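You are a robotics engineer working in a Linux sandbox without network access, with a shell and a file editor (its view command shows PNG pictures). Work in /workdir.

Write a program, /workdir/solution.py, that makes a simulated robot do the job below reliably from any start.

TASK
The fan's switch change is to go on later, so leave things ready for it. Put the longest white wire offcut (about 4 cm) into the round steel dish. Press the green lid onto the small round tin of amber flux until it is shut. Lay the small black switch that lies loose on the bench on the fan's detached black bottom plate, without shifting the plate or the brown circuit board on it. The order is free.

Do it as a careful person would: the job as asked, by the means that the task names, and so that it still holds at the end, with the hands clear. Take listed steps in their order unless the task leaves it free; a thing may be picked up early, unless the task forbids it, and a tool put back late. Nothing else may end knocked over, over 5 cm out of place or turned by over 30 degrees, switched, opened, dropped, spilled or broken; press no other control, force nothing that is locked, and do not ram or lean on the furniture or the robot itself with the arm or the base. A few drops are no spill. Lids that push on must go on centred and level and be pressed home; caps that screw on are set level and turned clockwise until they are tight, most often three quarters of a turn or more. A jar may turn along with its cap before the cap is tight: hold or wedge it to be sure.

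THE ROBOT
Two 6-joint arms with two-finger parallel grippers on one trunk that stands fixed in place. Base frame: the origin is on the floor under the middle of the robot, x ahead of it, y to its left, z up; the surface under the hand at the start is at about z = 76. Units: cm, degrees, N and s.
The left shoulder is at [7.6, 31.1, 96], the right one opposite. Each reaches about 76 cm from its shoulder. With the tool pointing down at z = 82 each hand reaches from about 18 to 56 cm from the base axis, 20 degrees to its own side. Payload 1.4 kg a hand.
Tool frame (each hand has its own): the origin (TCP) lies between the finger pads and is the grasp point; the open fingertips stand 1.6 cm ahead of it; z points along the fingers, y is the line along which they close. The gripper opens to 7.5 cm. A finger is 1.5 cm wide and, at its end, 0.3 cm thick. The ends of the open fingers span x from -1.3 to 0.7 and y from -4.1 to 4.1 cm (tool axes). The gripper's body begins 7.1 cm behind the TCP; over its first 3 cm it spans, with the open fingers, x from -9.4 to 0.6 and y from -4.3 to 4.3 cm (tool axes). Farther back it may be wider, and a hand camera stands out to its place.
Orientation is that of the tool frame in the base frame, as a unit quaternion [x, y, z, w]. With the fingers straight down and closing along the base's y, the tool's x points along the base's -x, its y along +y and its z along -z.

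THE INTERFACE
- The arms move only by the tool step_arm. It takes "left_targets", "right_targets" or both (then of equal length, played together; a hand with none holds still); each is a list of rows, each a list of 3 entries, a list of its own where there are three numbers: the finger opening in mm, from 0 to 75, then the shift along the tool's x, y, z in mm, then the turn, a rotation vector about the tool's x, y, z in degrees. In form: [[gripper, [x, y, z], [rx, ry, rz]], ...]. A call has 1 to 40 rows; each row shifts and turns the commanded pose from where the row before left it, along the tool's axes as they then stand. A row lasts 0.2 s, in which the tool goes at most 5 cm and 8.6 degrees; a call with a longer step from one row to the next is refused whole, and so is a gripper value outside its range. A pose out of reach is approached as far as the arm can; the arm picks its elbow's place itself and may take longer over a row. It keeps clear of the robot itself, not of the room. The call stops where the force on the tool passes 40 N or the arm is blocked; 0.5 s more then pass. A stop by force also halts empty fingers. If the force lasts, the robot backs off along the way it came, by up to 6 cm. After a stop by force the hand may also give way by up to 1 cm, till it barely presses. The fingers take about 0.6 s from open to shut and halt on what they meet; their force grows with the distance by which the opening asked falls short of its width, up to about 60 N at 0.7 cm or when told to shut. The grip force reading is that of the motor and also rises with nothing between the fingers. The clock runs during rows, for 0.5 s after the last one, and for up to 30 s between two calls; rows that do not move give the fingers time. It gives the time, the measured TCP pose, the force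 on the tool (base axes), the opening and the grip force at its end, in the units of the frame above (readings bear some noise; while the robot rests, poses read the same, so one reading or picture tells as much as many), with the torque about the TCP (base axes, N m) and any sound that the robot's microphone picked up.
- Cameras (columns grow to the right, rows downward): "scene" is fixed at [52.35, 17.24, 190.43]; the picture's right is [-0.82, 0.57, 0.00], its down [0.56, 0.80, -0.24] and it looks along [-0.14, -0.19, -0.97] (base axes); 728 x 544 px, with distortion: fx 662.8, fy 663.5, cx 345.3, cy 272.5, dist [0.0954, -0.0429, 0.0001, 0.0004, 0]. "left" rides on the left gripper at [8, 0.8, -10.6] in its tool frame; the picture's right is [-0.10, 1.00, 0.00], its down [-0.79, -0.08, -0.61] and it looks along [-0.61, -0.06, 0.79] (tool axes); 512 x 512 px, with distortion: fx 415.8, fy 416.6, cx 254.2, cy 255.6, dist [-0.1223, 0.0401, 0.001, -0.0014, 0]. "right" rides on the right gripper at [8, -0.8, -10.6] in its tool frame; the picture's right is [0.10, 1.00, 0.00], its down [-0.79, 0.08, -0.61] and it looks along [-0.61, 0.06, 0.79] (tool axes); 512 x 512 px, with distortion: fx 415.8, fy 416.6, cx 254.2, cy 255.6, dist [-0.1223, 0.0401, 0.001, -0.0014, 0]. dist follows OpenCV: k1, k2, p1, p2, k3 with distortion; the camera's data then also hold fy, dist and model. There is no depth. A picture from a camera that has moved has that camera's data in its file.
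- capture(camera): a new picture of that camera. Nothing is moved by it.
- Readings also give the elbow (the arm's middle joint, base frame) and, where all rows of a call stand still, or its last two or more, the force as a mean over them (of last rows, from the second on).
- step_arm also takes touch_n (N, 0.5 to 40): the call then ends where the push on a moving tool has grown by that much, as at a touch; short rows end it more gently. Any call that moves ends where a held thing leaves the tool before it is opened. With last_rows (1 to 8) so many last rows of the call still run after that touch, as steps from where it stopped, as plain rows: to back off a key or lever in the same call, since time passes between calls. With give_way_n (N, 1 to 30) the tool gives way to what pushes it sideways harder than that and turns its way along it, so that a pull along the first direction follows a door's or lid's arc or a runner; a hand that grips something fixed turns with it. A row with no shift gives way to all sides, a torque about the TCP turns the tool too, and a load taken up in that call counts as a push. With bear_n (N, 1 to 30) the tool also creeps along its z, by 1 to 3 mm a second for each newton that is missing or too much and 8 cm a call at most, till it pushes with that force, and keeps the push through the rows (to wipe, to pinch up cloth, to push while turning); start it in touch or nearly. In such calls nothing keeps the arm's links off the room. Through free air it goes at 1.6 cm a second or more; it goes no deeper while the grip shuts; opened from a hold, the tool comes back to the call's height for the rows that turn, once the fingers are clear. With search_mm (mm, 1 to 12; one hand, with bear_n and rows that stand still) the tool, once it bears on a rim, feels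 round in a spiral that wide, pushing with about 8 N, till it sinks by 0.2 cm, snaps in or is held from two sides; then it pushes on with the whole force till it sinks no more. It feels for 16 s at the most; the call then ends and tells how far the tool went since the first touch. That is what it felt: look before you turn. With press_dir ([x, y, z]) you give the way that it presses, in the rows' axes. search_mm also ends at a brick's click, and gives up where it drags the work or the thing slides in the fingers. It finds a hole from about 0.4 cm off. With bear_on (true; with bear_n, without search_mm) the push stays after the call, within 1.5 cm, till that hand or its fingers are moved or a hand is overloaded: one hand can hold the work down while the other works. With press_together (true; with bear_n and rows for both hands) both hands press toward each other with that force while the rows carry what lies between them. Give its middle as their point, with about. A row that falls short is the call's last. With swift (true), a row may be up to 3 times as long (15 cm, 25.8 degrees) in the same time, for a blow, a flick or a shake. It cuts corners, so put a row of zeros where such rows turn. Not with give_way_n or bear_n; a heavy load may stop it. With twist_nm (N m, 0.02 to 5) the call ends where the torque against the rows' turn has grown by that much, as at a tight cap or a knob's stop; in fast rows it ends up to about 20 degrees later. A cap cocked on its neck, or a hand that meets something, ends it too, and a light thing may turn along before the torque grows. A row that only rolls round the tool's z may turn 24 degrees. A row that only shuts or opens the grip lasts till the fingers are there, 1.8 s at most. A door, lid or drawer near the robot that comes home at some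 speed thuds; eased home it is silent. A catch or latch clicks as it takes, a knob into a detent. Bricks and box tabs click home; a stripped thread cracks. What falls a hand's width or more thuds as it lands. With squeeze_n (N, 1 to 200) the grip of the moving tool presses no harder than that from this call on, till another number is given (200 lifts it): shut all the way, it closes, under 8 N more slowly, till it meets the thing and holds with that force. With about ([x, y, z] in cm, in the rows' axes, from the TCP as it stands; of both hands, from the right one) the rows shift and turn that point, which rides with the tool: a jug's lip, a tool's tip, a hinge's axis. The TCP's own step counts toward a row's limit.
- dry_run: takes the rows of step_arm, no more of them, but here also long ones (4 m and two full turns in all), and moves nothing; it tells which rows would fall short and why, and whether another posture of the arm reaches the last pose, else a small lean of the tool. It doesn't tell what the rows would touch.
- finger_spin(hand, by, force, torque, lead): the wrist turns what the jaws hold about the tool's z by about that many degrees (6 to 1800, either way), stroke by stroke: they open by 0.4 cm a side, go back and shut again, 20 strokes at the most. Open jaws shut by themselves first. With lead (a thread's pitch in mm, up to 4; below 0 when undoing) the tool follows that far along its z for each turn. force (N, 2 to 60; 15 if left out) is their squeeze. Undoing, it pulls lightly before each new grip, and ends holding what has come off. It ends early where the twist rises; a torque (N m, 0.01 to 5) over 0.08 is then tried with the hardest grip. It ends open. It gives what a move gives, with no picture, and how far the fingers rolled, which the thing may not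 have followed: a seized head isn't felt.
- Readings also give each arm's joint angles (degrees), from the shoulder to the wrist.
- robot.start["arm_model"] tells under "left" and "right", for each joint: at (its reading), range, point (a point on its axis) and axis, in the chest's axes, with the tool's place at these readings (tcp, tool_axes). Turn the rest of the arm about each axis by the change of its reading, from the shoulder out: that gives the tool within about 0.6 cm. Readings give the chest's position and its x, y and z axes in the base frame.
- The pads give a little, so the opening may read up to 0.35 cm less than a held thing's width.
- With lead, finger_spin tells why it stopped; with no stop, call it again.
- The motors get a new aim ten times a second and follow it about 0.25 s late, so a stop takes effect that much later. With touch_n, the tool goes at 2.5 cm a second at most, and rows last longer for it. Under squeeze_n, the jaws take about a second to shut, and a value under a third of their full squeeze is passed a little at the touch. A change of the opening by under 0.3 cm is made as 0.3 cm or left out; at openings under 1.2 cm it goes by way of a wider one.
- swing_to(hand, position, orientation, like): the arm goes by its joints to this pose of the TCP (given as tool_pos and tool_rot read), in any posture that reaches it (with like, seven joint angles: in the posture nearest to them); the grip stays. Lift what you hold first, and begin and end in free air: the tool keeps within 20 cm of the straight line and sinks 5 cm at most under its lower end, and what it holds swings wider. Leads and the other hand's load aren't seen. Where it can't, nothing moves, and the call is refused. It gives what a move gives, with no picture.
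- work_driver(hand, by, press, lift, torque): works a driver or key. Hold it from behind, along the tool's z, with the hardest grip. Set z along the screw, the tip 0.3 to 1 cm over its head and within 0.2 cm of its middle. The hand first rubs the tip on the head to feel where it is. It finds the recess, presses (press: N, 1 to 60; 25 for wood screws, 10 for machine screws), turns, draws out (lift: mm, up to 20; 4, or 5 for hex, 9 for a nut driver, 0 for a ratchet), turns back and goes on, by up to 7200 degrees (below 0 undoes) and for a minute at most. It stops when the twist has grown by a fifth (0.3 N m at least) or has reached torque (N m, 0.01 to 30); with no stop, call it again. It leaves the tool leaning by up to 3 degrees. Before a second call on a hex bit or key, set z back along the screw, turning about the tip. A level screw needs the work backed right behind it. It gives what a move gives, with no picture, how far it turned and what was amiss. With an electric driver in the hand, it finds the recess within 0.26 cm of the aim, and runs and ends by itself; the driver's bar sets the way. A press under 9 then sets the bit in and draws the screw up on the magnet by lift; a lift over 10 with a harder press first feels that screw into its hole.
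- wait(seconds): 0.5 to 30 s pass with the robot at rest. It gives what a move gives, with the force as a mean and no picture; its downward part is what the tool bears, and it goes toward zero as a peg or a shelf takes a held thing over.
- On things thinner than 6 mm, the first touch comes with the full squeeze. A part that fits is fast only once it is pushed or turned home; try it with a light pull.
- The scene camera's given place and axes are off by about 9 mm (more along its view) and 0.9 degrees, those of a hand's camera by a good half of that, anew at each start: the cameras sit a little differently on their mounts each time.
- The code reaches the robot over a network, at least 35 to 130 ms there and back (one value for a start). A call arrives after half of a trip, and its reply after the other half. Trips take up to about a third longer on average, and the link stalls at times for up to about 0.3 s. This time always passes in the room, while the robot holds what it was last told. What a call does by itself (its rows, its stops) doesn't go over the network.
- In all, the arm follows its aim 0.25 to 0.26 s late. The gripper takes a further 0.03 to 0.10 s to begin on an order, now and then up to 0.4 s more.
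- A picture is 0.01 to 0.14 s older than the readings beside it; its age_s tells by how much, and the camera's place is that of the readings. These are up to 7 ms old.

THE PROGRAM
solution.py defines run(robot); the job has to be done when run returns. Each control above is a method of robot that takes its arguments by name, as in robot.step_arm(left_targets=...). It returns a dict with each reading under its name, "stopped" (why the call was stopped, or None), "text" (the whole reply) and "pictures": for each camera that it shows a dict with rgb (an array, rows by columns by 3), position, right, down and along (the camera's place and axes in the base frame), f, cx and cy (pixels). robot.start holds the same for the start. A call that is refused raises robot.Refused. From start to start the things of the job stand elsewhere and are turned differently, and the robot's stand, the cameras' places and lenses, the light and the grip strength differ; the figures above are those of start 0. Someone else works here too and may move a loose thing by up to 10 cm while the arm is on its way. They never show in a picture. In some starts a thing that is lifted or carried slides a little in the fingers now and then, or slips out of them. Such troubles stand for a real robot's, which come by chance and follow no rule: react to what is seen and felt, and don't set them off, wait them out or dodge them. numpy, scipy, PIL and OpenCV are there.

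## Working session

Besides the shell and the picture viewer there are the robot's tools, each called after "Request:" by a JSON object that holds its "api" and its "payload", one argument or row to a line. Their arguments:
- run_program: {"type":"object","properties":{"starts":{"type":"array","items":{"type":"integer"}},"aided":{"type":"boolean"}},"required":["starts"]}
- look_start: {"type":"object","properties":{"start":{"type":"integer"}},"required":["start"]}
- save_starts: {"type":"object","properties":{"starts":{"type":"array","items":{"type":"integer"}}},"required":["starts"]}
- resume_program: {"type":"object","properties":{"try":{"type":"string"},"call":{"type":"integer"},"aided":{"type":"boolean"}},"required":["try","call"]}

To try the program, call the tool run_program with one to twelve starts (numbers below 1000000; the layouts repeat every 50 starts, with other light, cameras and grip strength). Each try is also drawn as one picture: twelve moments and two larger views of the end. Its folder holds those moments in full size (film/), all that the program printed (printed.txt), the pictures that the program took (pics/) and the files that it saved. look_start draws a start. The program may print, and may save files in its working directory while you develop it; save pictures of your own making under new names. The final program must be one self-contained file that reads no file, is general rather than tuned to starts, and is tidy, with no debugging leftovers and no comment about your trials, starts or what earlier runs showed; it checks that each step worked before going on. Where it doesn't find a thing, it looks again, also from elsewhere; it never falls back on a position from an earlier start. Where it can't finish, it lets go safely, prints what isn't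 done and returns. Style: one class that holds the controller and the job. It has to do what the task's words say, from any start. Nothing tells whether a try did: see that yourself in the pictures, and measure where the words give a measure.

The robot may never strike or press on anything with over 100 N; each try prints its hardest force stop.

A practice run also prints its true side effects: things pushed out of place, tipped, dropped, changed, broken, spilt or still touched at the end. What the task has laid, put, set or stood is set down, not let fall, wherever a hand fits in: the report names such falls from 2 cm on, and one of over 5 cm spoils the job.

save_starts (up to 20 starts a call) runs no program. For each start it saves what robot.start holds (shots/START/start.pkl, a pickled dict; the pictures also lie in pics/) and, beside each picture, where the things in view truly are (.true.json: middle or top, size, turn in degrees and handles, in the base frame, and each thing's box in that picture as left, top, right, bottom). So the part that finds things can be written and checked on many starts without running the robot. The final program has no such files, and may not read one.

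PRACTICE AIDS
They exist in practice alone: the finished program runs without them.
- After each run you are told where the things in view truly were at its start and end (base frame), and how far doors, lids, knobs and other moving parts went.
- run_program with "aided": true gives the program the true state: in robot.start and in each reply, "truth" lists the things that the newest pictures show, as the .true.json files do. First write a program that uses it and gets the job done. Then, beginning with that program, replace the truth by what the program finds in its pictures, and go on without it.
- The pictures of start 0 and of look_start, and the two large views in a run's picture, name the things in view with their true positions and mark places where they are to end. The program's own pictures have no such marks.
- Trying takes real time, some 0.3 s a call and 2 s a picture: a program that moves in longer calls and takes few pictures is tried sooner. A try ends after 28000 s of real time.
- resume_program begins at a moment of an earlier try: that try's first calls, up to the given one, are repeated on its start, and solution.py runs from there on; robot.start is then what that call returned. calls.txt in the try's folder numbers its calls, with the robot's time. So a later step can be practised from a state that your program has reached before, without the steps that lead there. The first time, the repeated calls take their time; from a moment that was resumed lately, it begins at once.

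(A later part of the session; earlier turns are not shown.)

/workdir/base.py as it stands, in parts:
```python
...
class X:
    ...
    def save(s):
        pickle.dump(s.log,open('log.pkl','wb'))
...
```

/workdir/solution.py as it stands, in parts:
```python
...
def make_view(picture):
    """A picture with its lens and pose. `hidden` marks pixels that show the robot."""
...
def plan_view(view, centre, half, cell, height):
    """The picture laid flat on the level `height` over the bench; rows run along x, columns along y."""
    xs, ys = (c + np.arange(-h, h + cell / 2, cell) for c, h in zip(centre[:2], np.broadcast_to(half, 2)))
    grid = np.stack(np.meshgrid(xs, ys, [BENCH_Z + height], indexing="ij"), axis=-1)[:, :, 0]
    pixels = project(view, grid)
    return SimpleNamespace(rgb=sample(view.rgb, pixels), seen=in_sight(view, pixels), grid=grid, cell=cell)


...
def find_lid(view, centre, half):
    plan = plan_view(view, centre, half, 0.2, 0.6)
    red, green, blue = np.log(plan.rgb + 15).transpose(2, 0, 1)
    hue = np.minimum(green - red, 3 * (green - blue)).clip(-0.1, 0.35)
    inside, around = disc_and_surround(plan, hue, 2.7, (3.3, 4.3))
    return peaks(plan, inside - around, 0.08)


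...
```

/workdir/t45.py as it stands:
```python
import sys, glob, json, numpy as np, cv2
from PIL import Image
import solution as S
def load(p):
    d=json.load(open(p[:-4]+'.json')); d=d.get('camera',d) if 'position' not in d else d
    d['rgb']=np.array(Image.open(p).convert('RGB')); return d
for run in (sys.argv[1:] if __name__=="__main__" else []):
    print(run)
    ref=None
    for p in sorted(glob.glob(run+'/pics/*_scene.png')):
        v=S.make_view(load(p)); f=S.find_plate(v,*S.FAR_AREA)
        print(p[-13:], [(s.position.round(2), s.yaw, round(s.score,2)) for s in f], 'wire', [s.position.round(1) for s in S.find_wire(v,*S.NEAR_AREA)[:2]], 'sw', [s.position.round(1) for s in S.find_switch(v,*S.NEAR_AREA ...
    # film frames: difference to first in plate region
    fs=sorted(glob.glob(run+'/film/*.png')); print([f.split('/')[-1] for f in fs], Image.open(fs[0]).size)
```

View /workdir/runs/045_start5033/film.png

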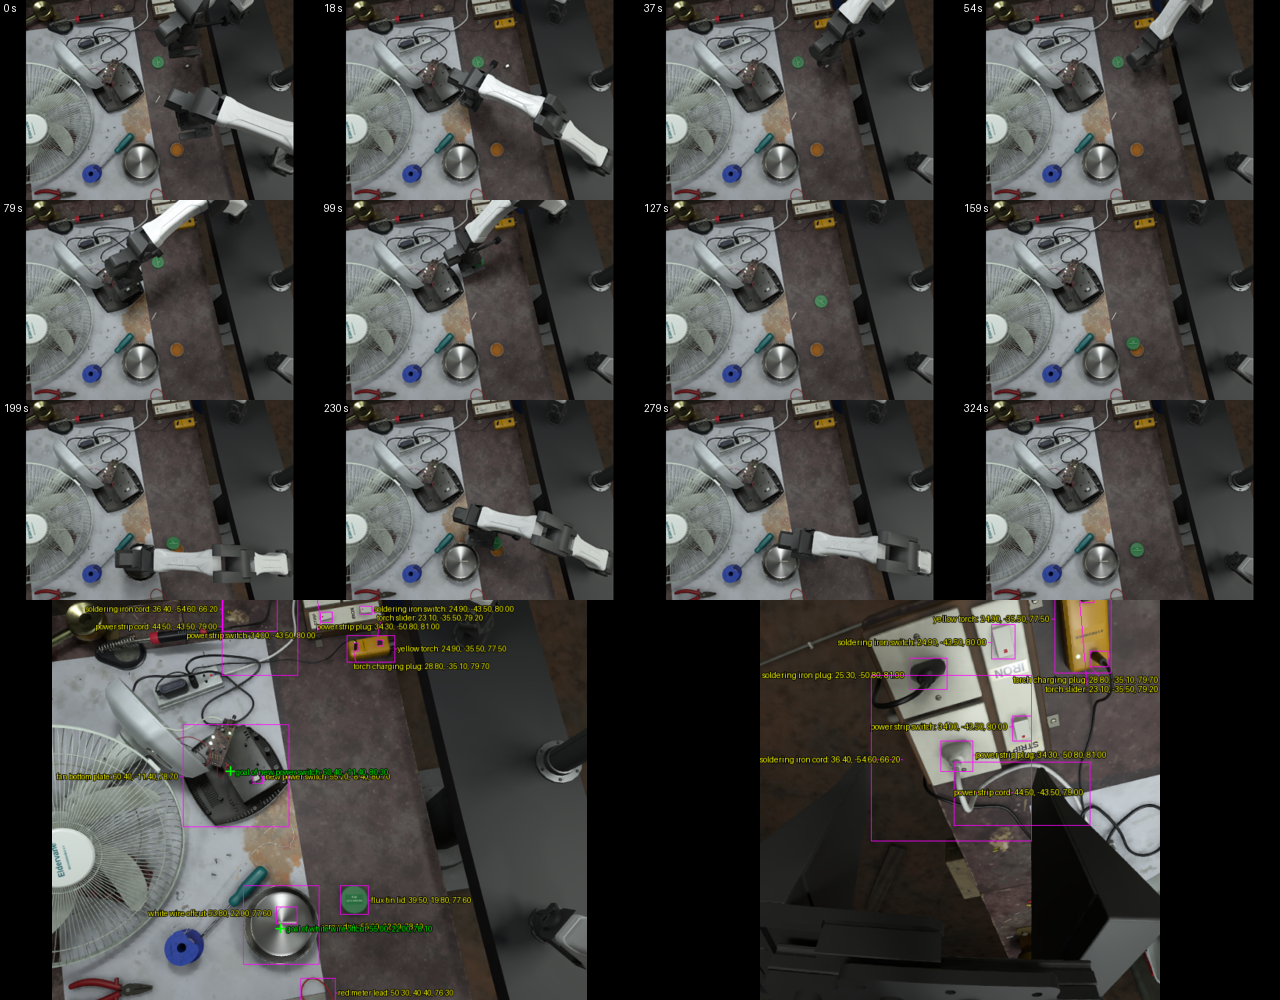

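View /workdir/runs/045_start5007/film.png

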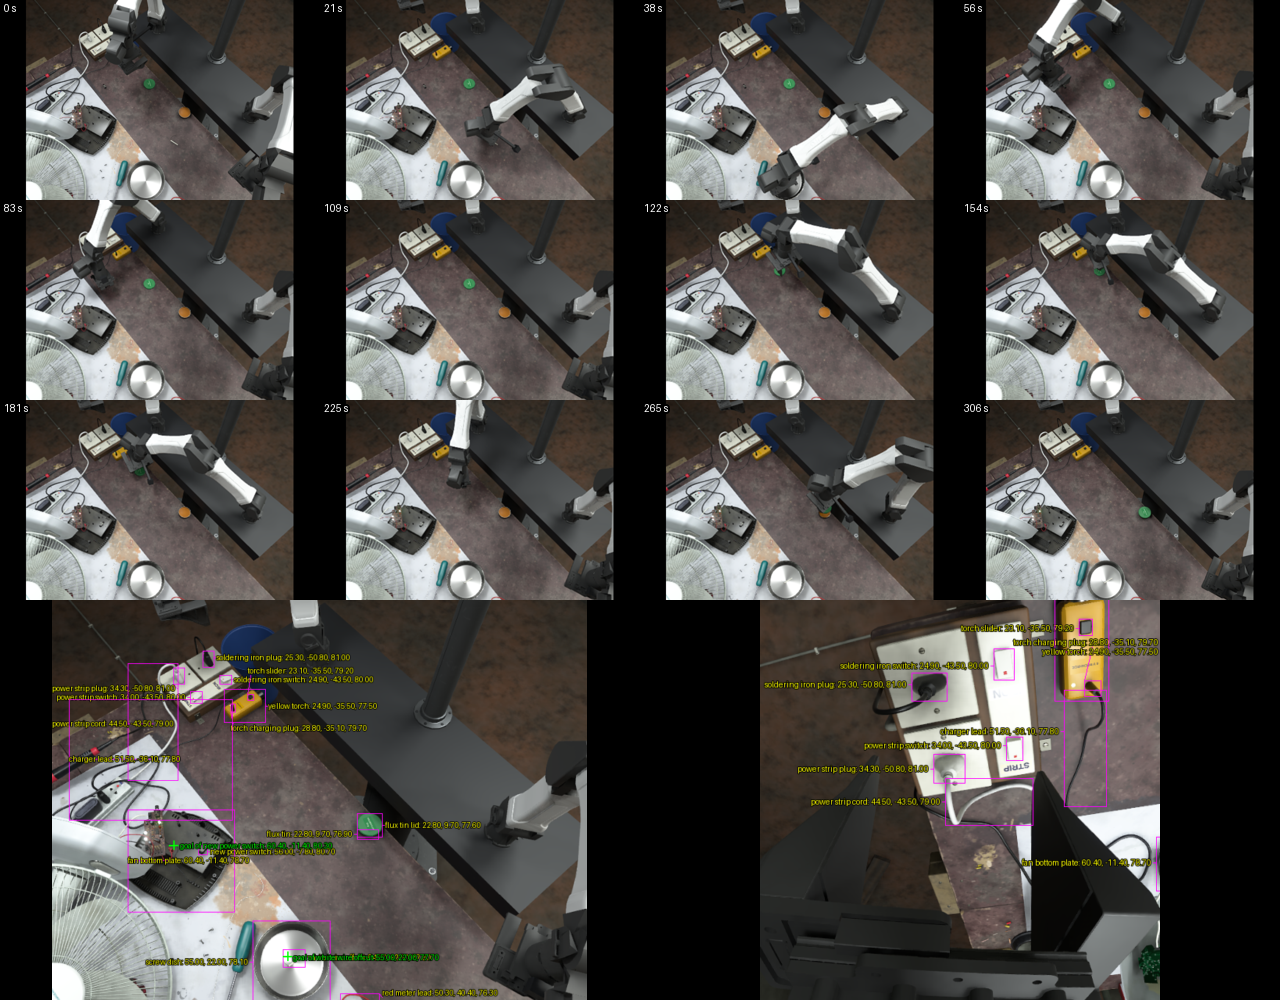

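View /workdir/runs/045_start5016/film.png

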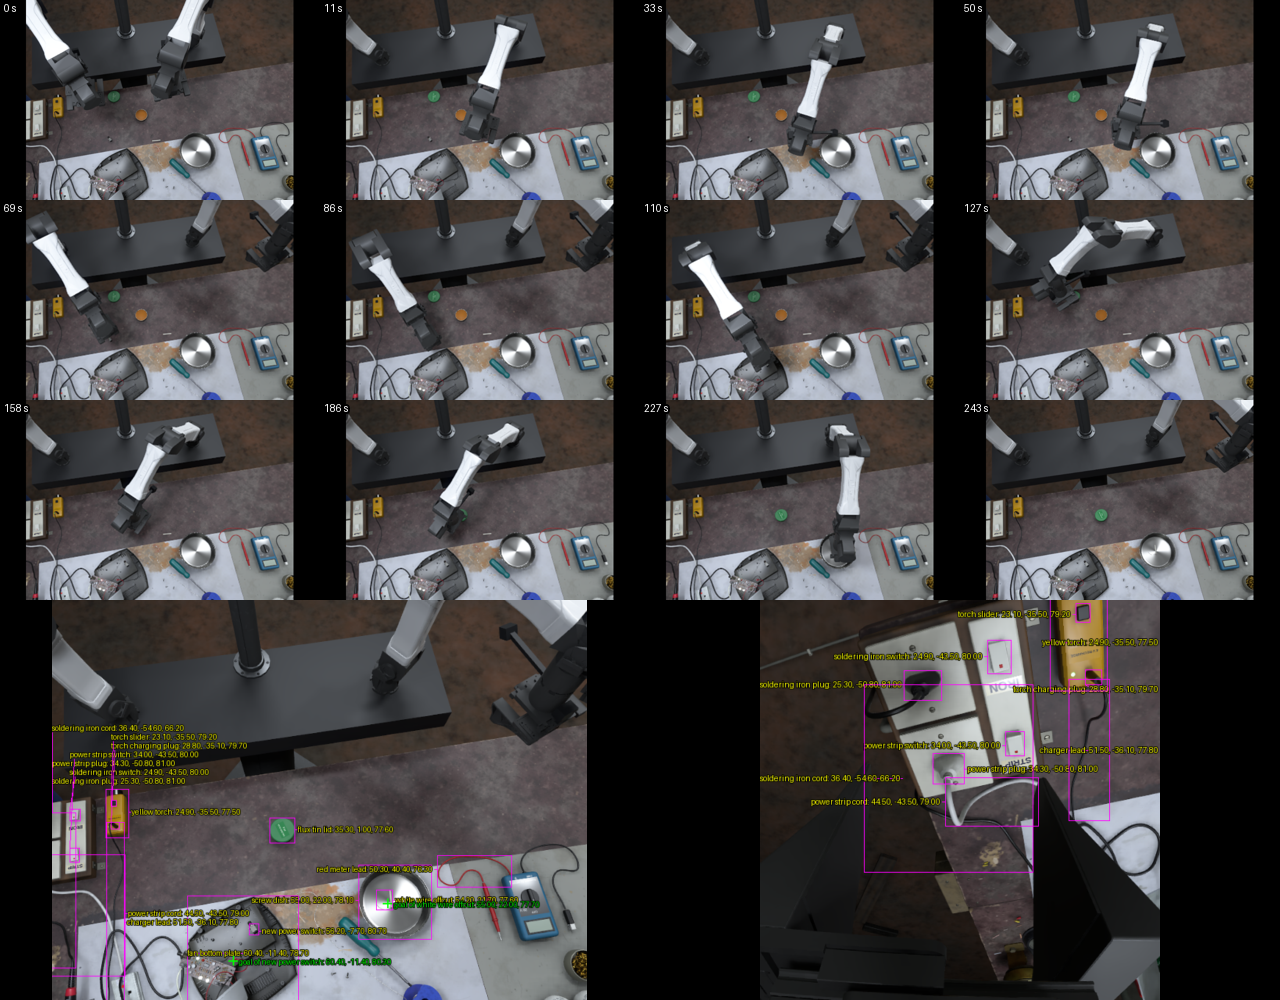

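```bash
cd /workdir && cat > t81.py <<'EOF'
import numpy as np, cv2
from PIL import Image
import solution as S
from t45 import load
cases=[(5007,111),(5007,123),(5007,151),(5007,183),(5016,4),(5016,63),(5019,115),(5019,127),(5038,4),(5038,16),(5033,4),(5033,17)]
tiles=[]
for s,k in cases:
    v=S.make_view(load(f'runs/045_start{s}/pics/{k:03d}_scene.png'))
    p=S.plan_view(v,np.array([38.,0]),(20,30),0.16,0.6)
    im=np.clip(p.rgb*1.4,0,255).astype(np.uint8)[::-1,::-1].copy()
    cv2.putText(im,f'{s} #{k}',(4,16),0,0.5,(255,255,0),1)
    tiles.append(im)
    if s==5007: print(k,[f.position.round(1) for f in S.find_lid(v,*S.WHOLE_AREA)][:1])
Image.fromarray(np.vstack([np.hstack(tiles[i:i+4]) for i in range(0,12,4)])).save('retries_045.png')
EOF
python3 t81.py; sed -n 108,165p runs/045_start5007/calls.txt | tr '\n' ';'
```

```text
111 [array([ 26. , -11.6,  76. ])]
123 [array([ 25.2, -20.4,  76. ])]
151 [array([ 25.2, -20.4,  76. ])]
183 [array([ 25.4, -20.6,  76. ])]
108 136.8 s step_arm;109 136.8 s capture;110 138.2 s step_arm;111 138.2 s capture;112 139.4 s step_arm;113 139.4 s capture;114 140.3 s step_arm;115 141.1 s step_arm;116 141.9 s step_arm;117 142.7 s step_arm;118 143.5 s step_arm;119 144.2 s step_arm;120 145.0 s step_arm;121 145.8 s step_arm;122 146.7 s step_arm;123 147.9 s step_arm;124 153.5 s step_arm;125 154.9 s step_arm;126 156.1 s step_arm;127 162.3 s step_arm;128 162.4 s capture;129 168.7 s step_arm;130 169.7 s step_arm;131 169.7 s capture;132 172.0 s step_arm;133 172.1 s capture;134 173.6 s step_arm;135 173.6 s capture;136 174.8 s step_arm;137 174.8 s capture;138 175.8 s step_arm;139 176.5 s step_arm;140 177.3 s step_arm;141 178.1 s step_arm;142 178.9 s step_arm;143 179.7 s step_arm;144 180.5 s step_arm;145 181.3 s step_arm;146 182.1 s step_arm;147 182.8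 s step_arm;148 183.6 s step_arm;149 184.4 s step_arm;150 185.2 s step_arm;151 186.3 s step_arm;152 187.3 s step_arm;153 192.7 s step_arm;154 194.5 s step_arm;155 195.8 s step_arm;156 202.0 s step_arm;157 202.1 s capture;158 205.8 s step_arm;159 206.8 s step_arm;160 206.9 s capture;161 208.9 s step_arm;162 208.9 s capture;163 210.1 s step_arm;164 210.2 s capture;165 212.7 s step_arm;
```

View /workdir/retries_045.png

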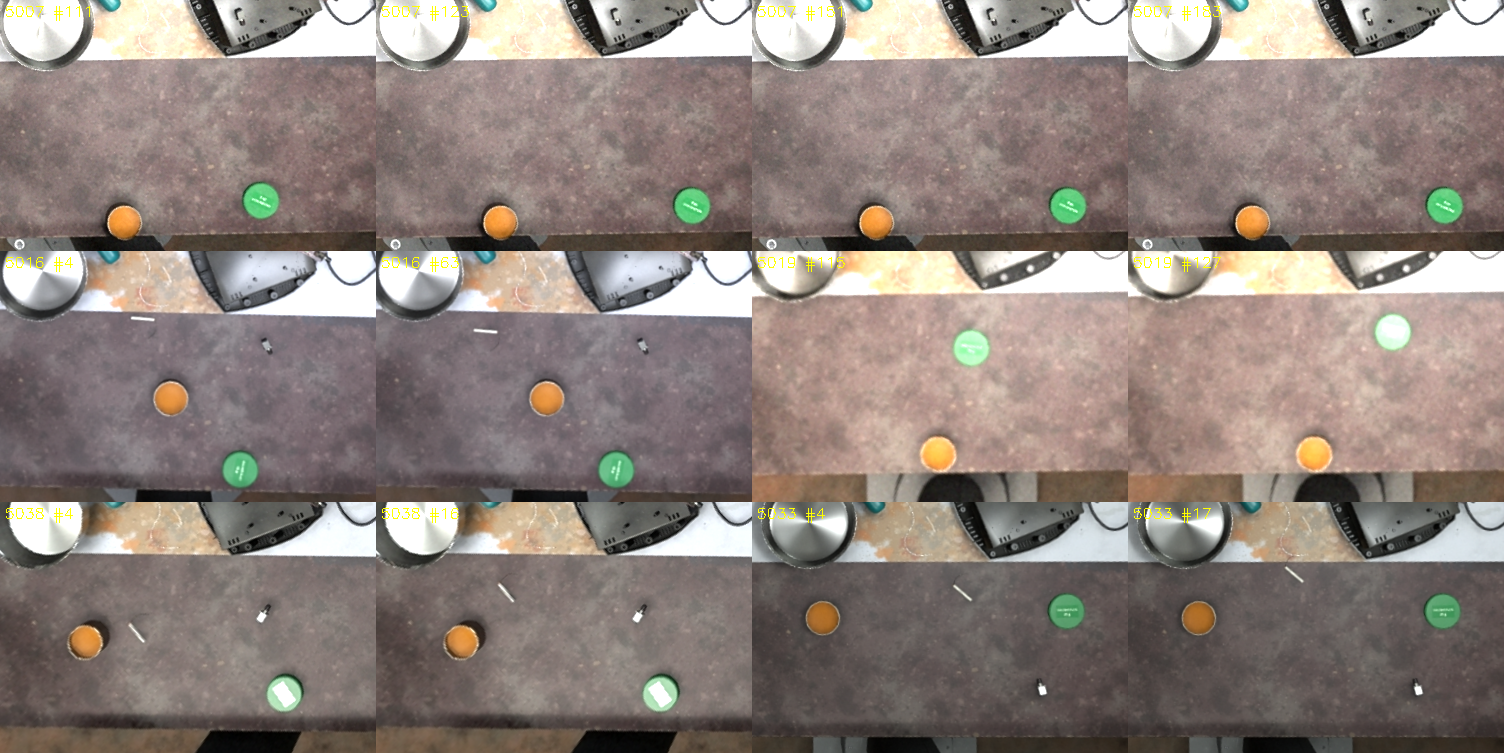

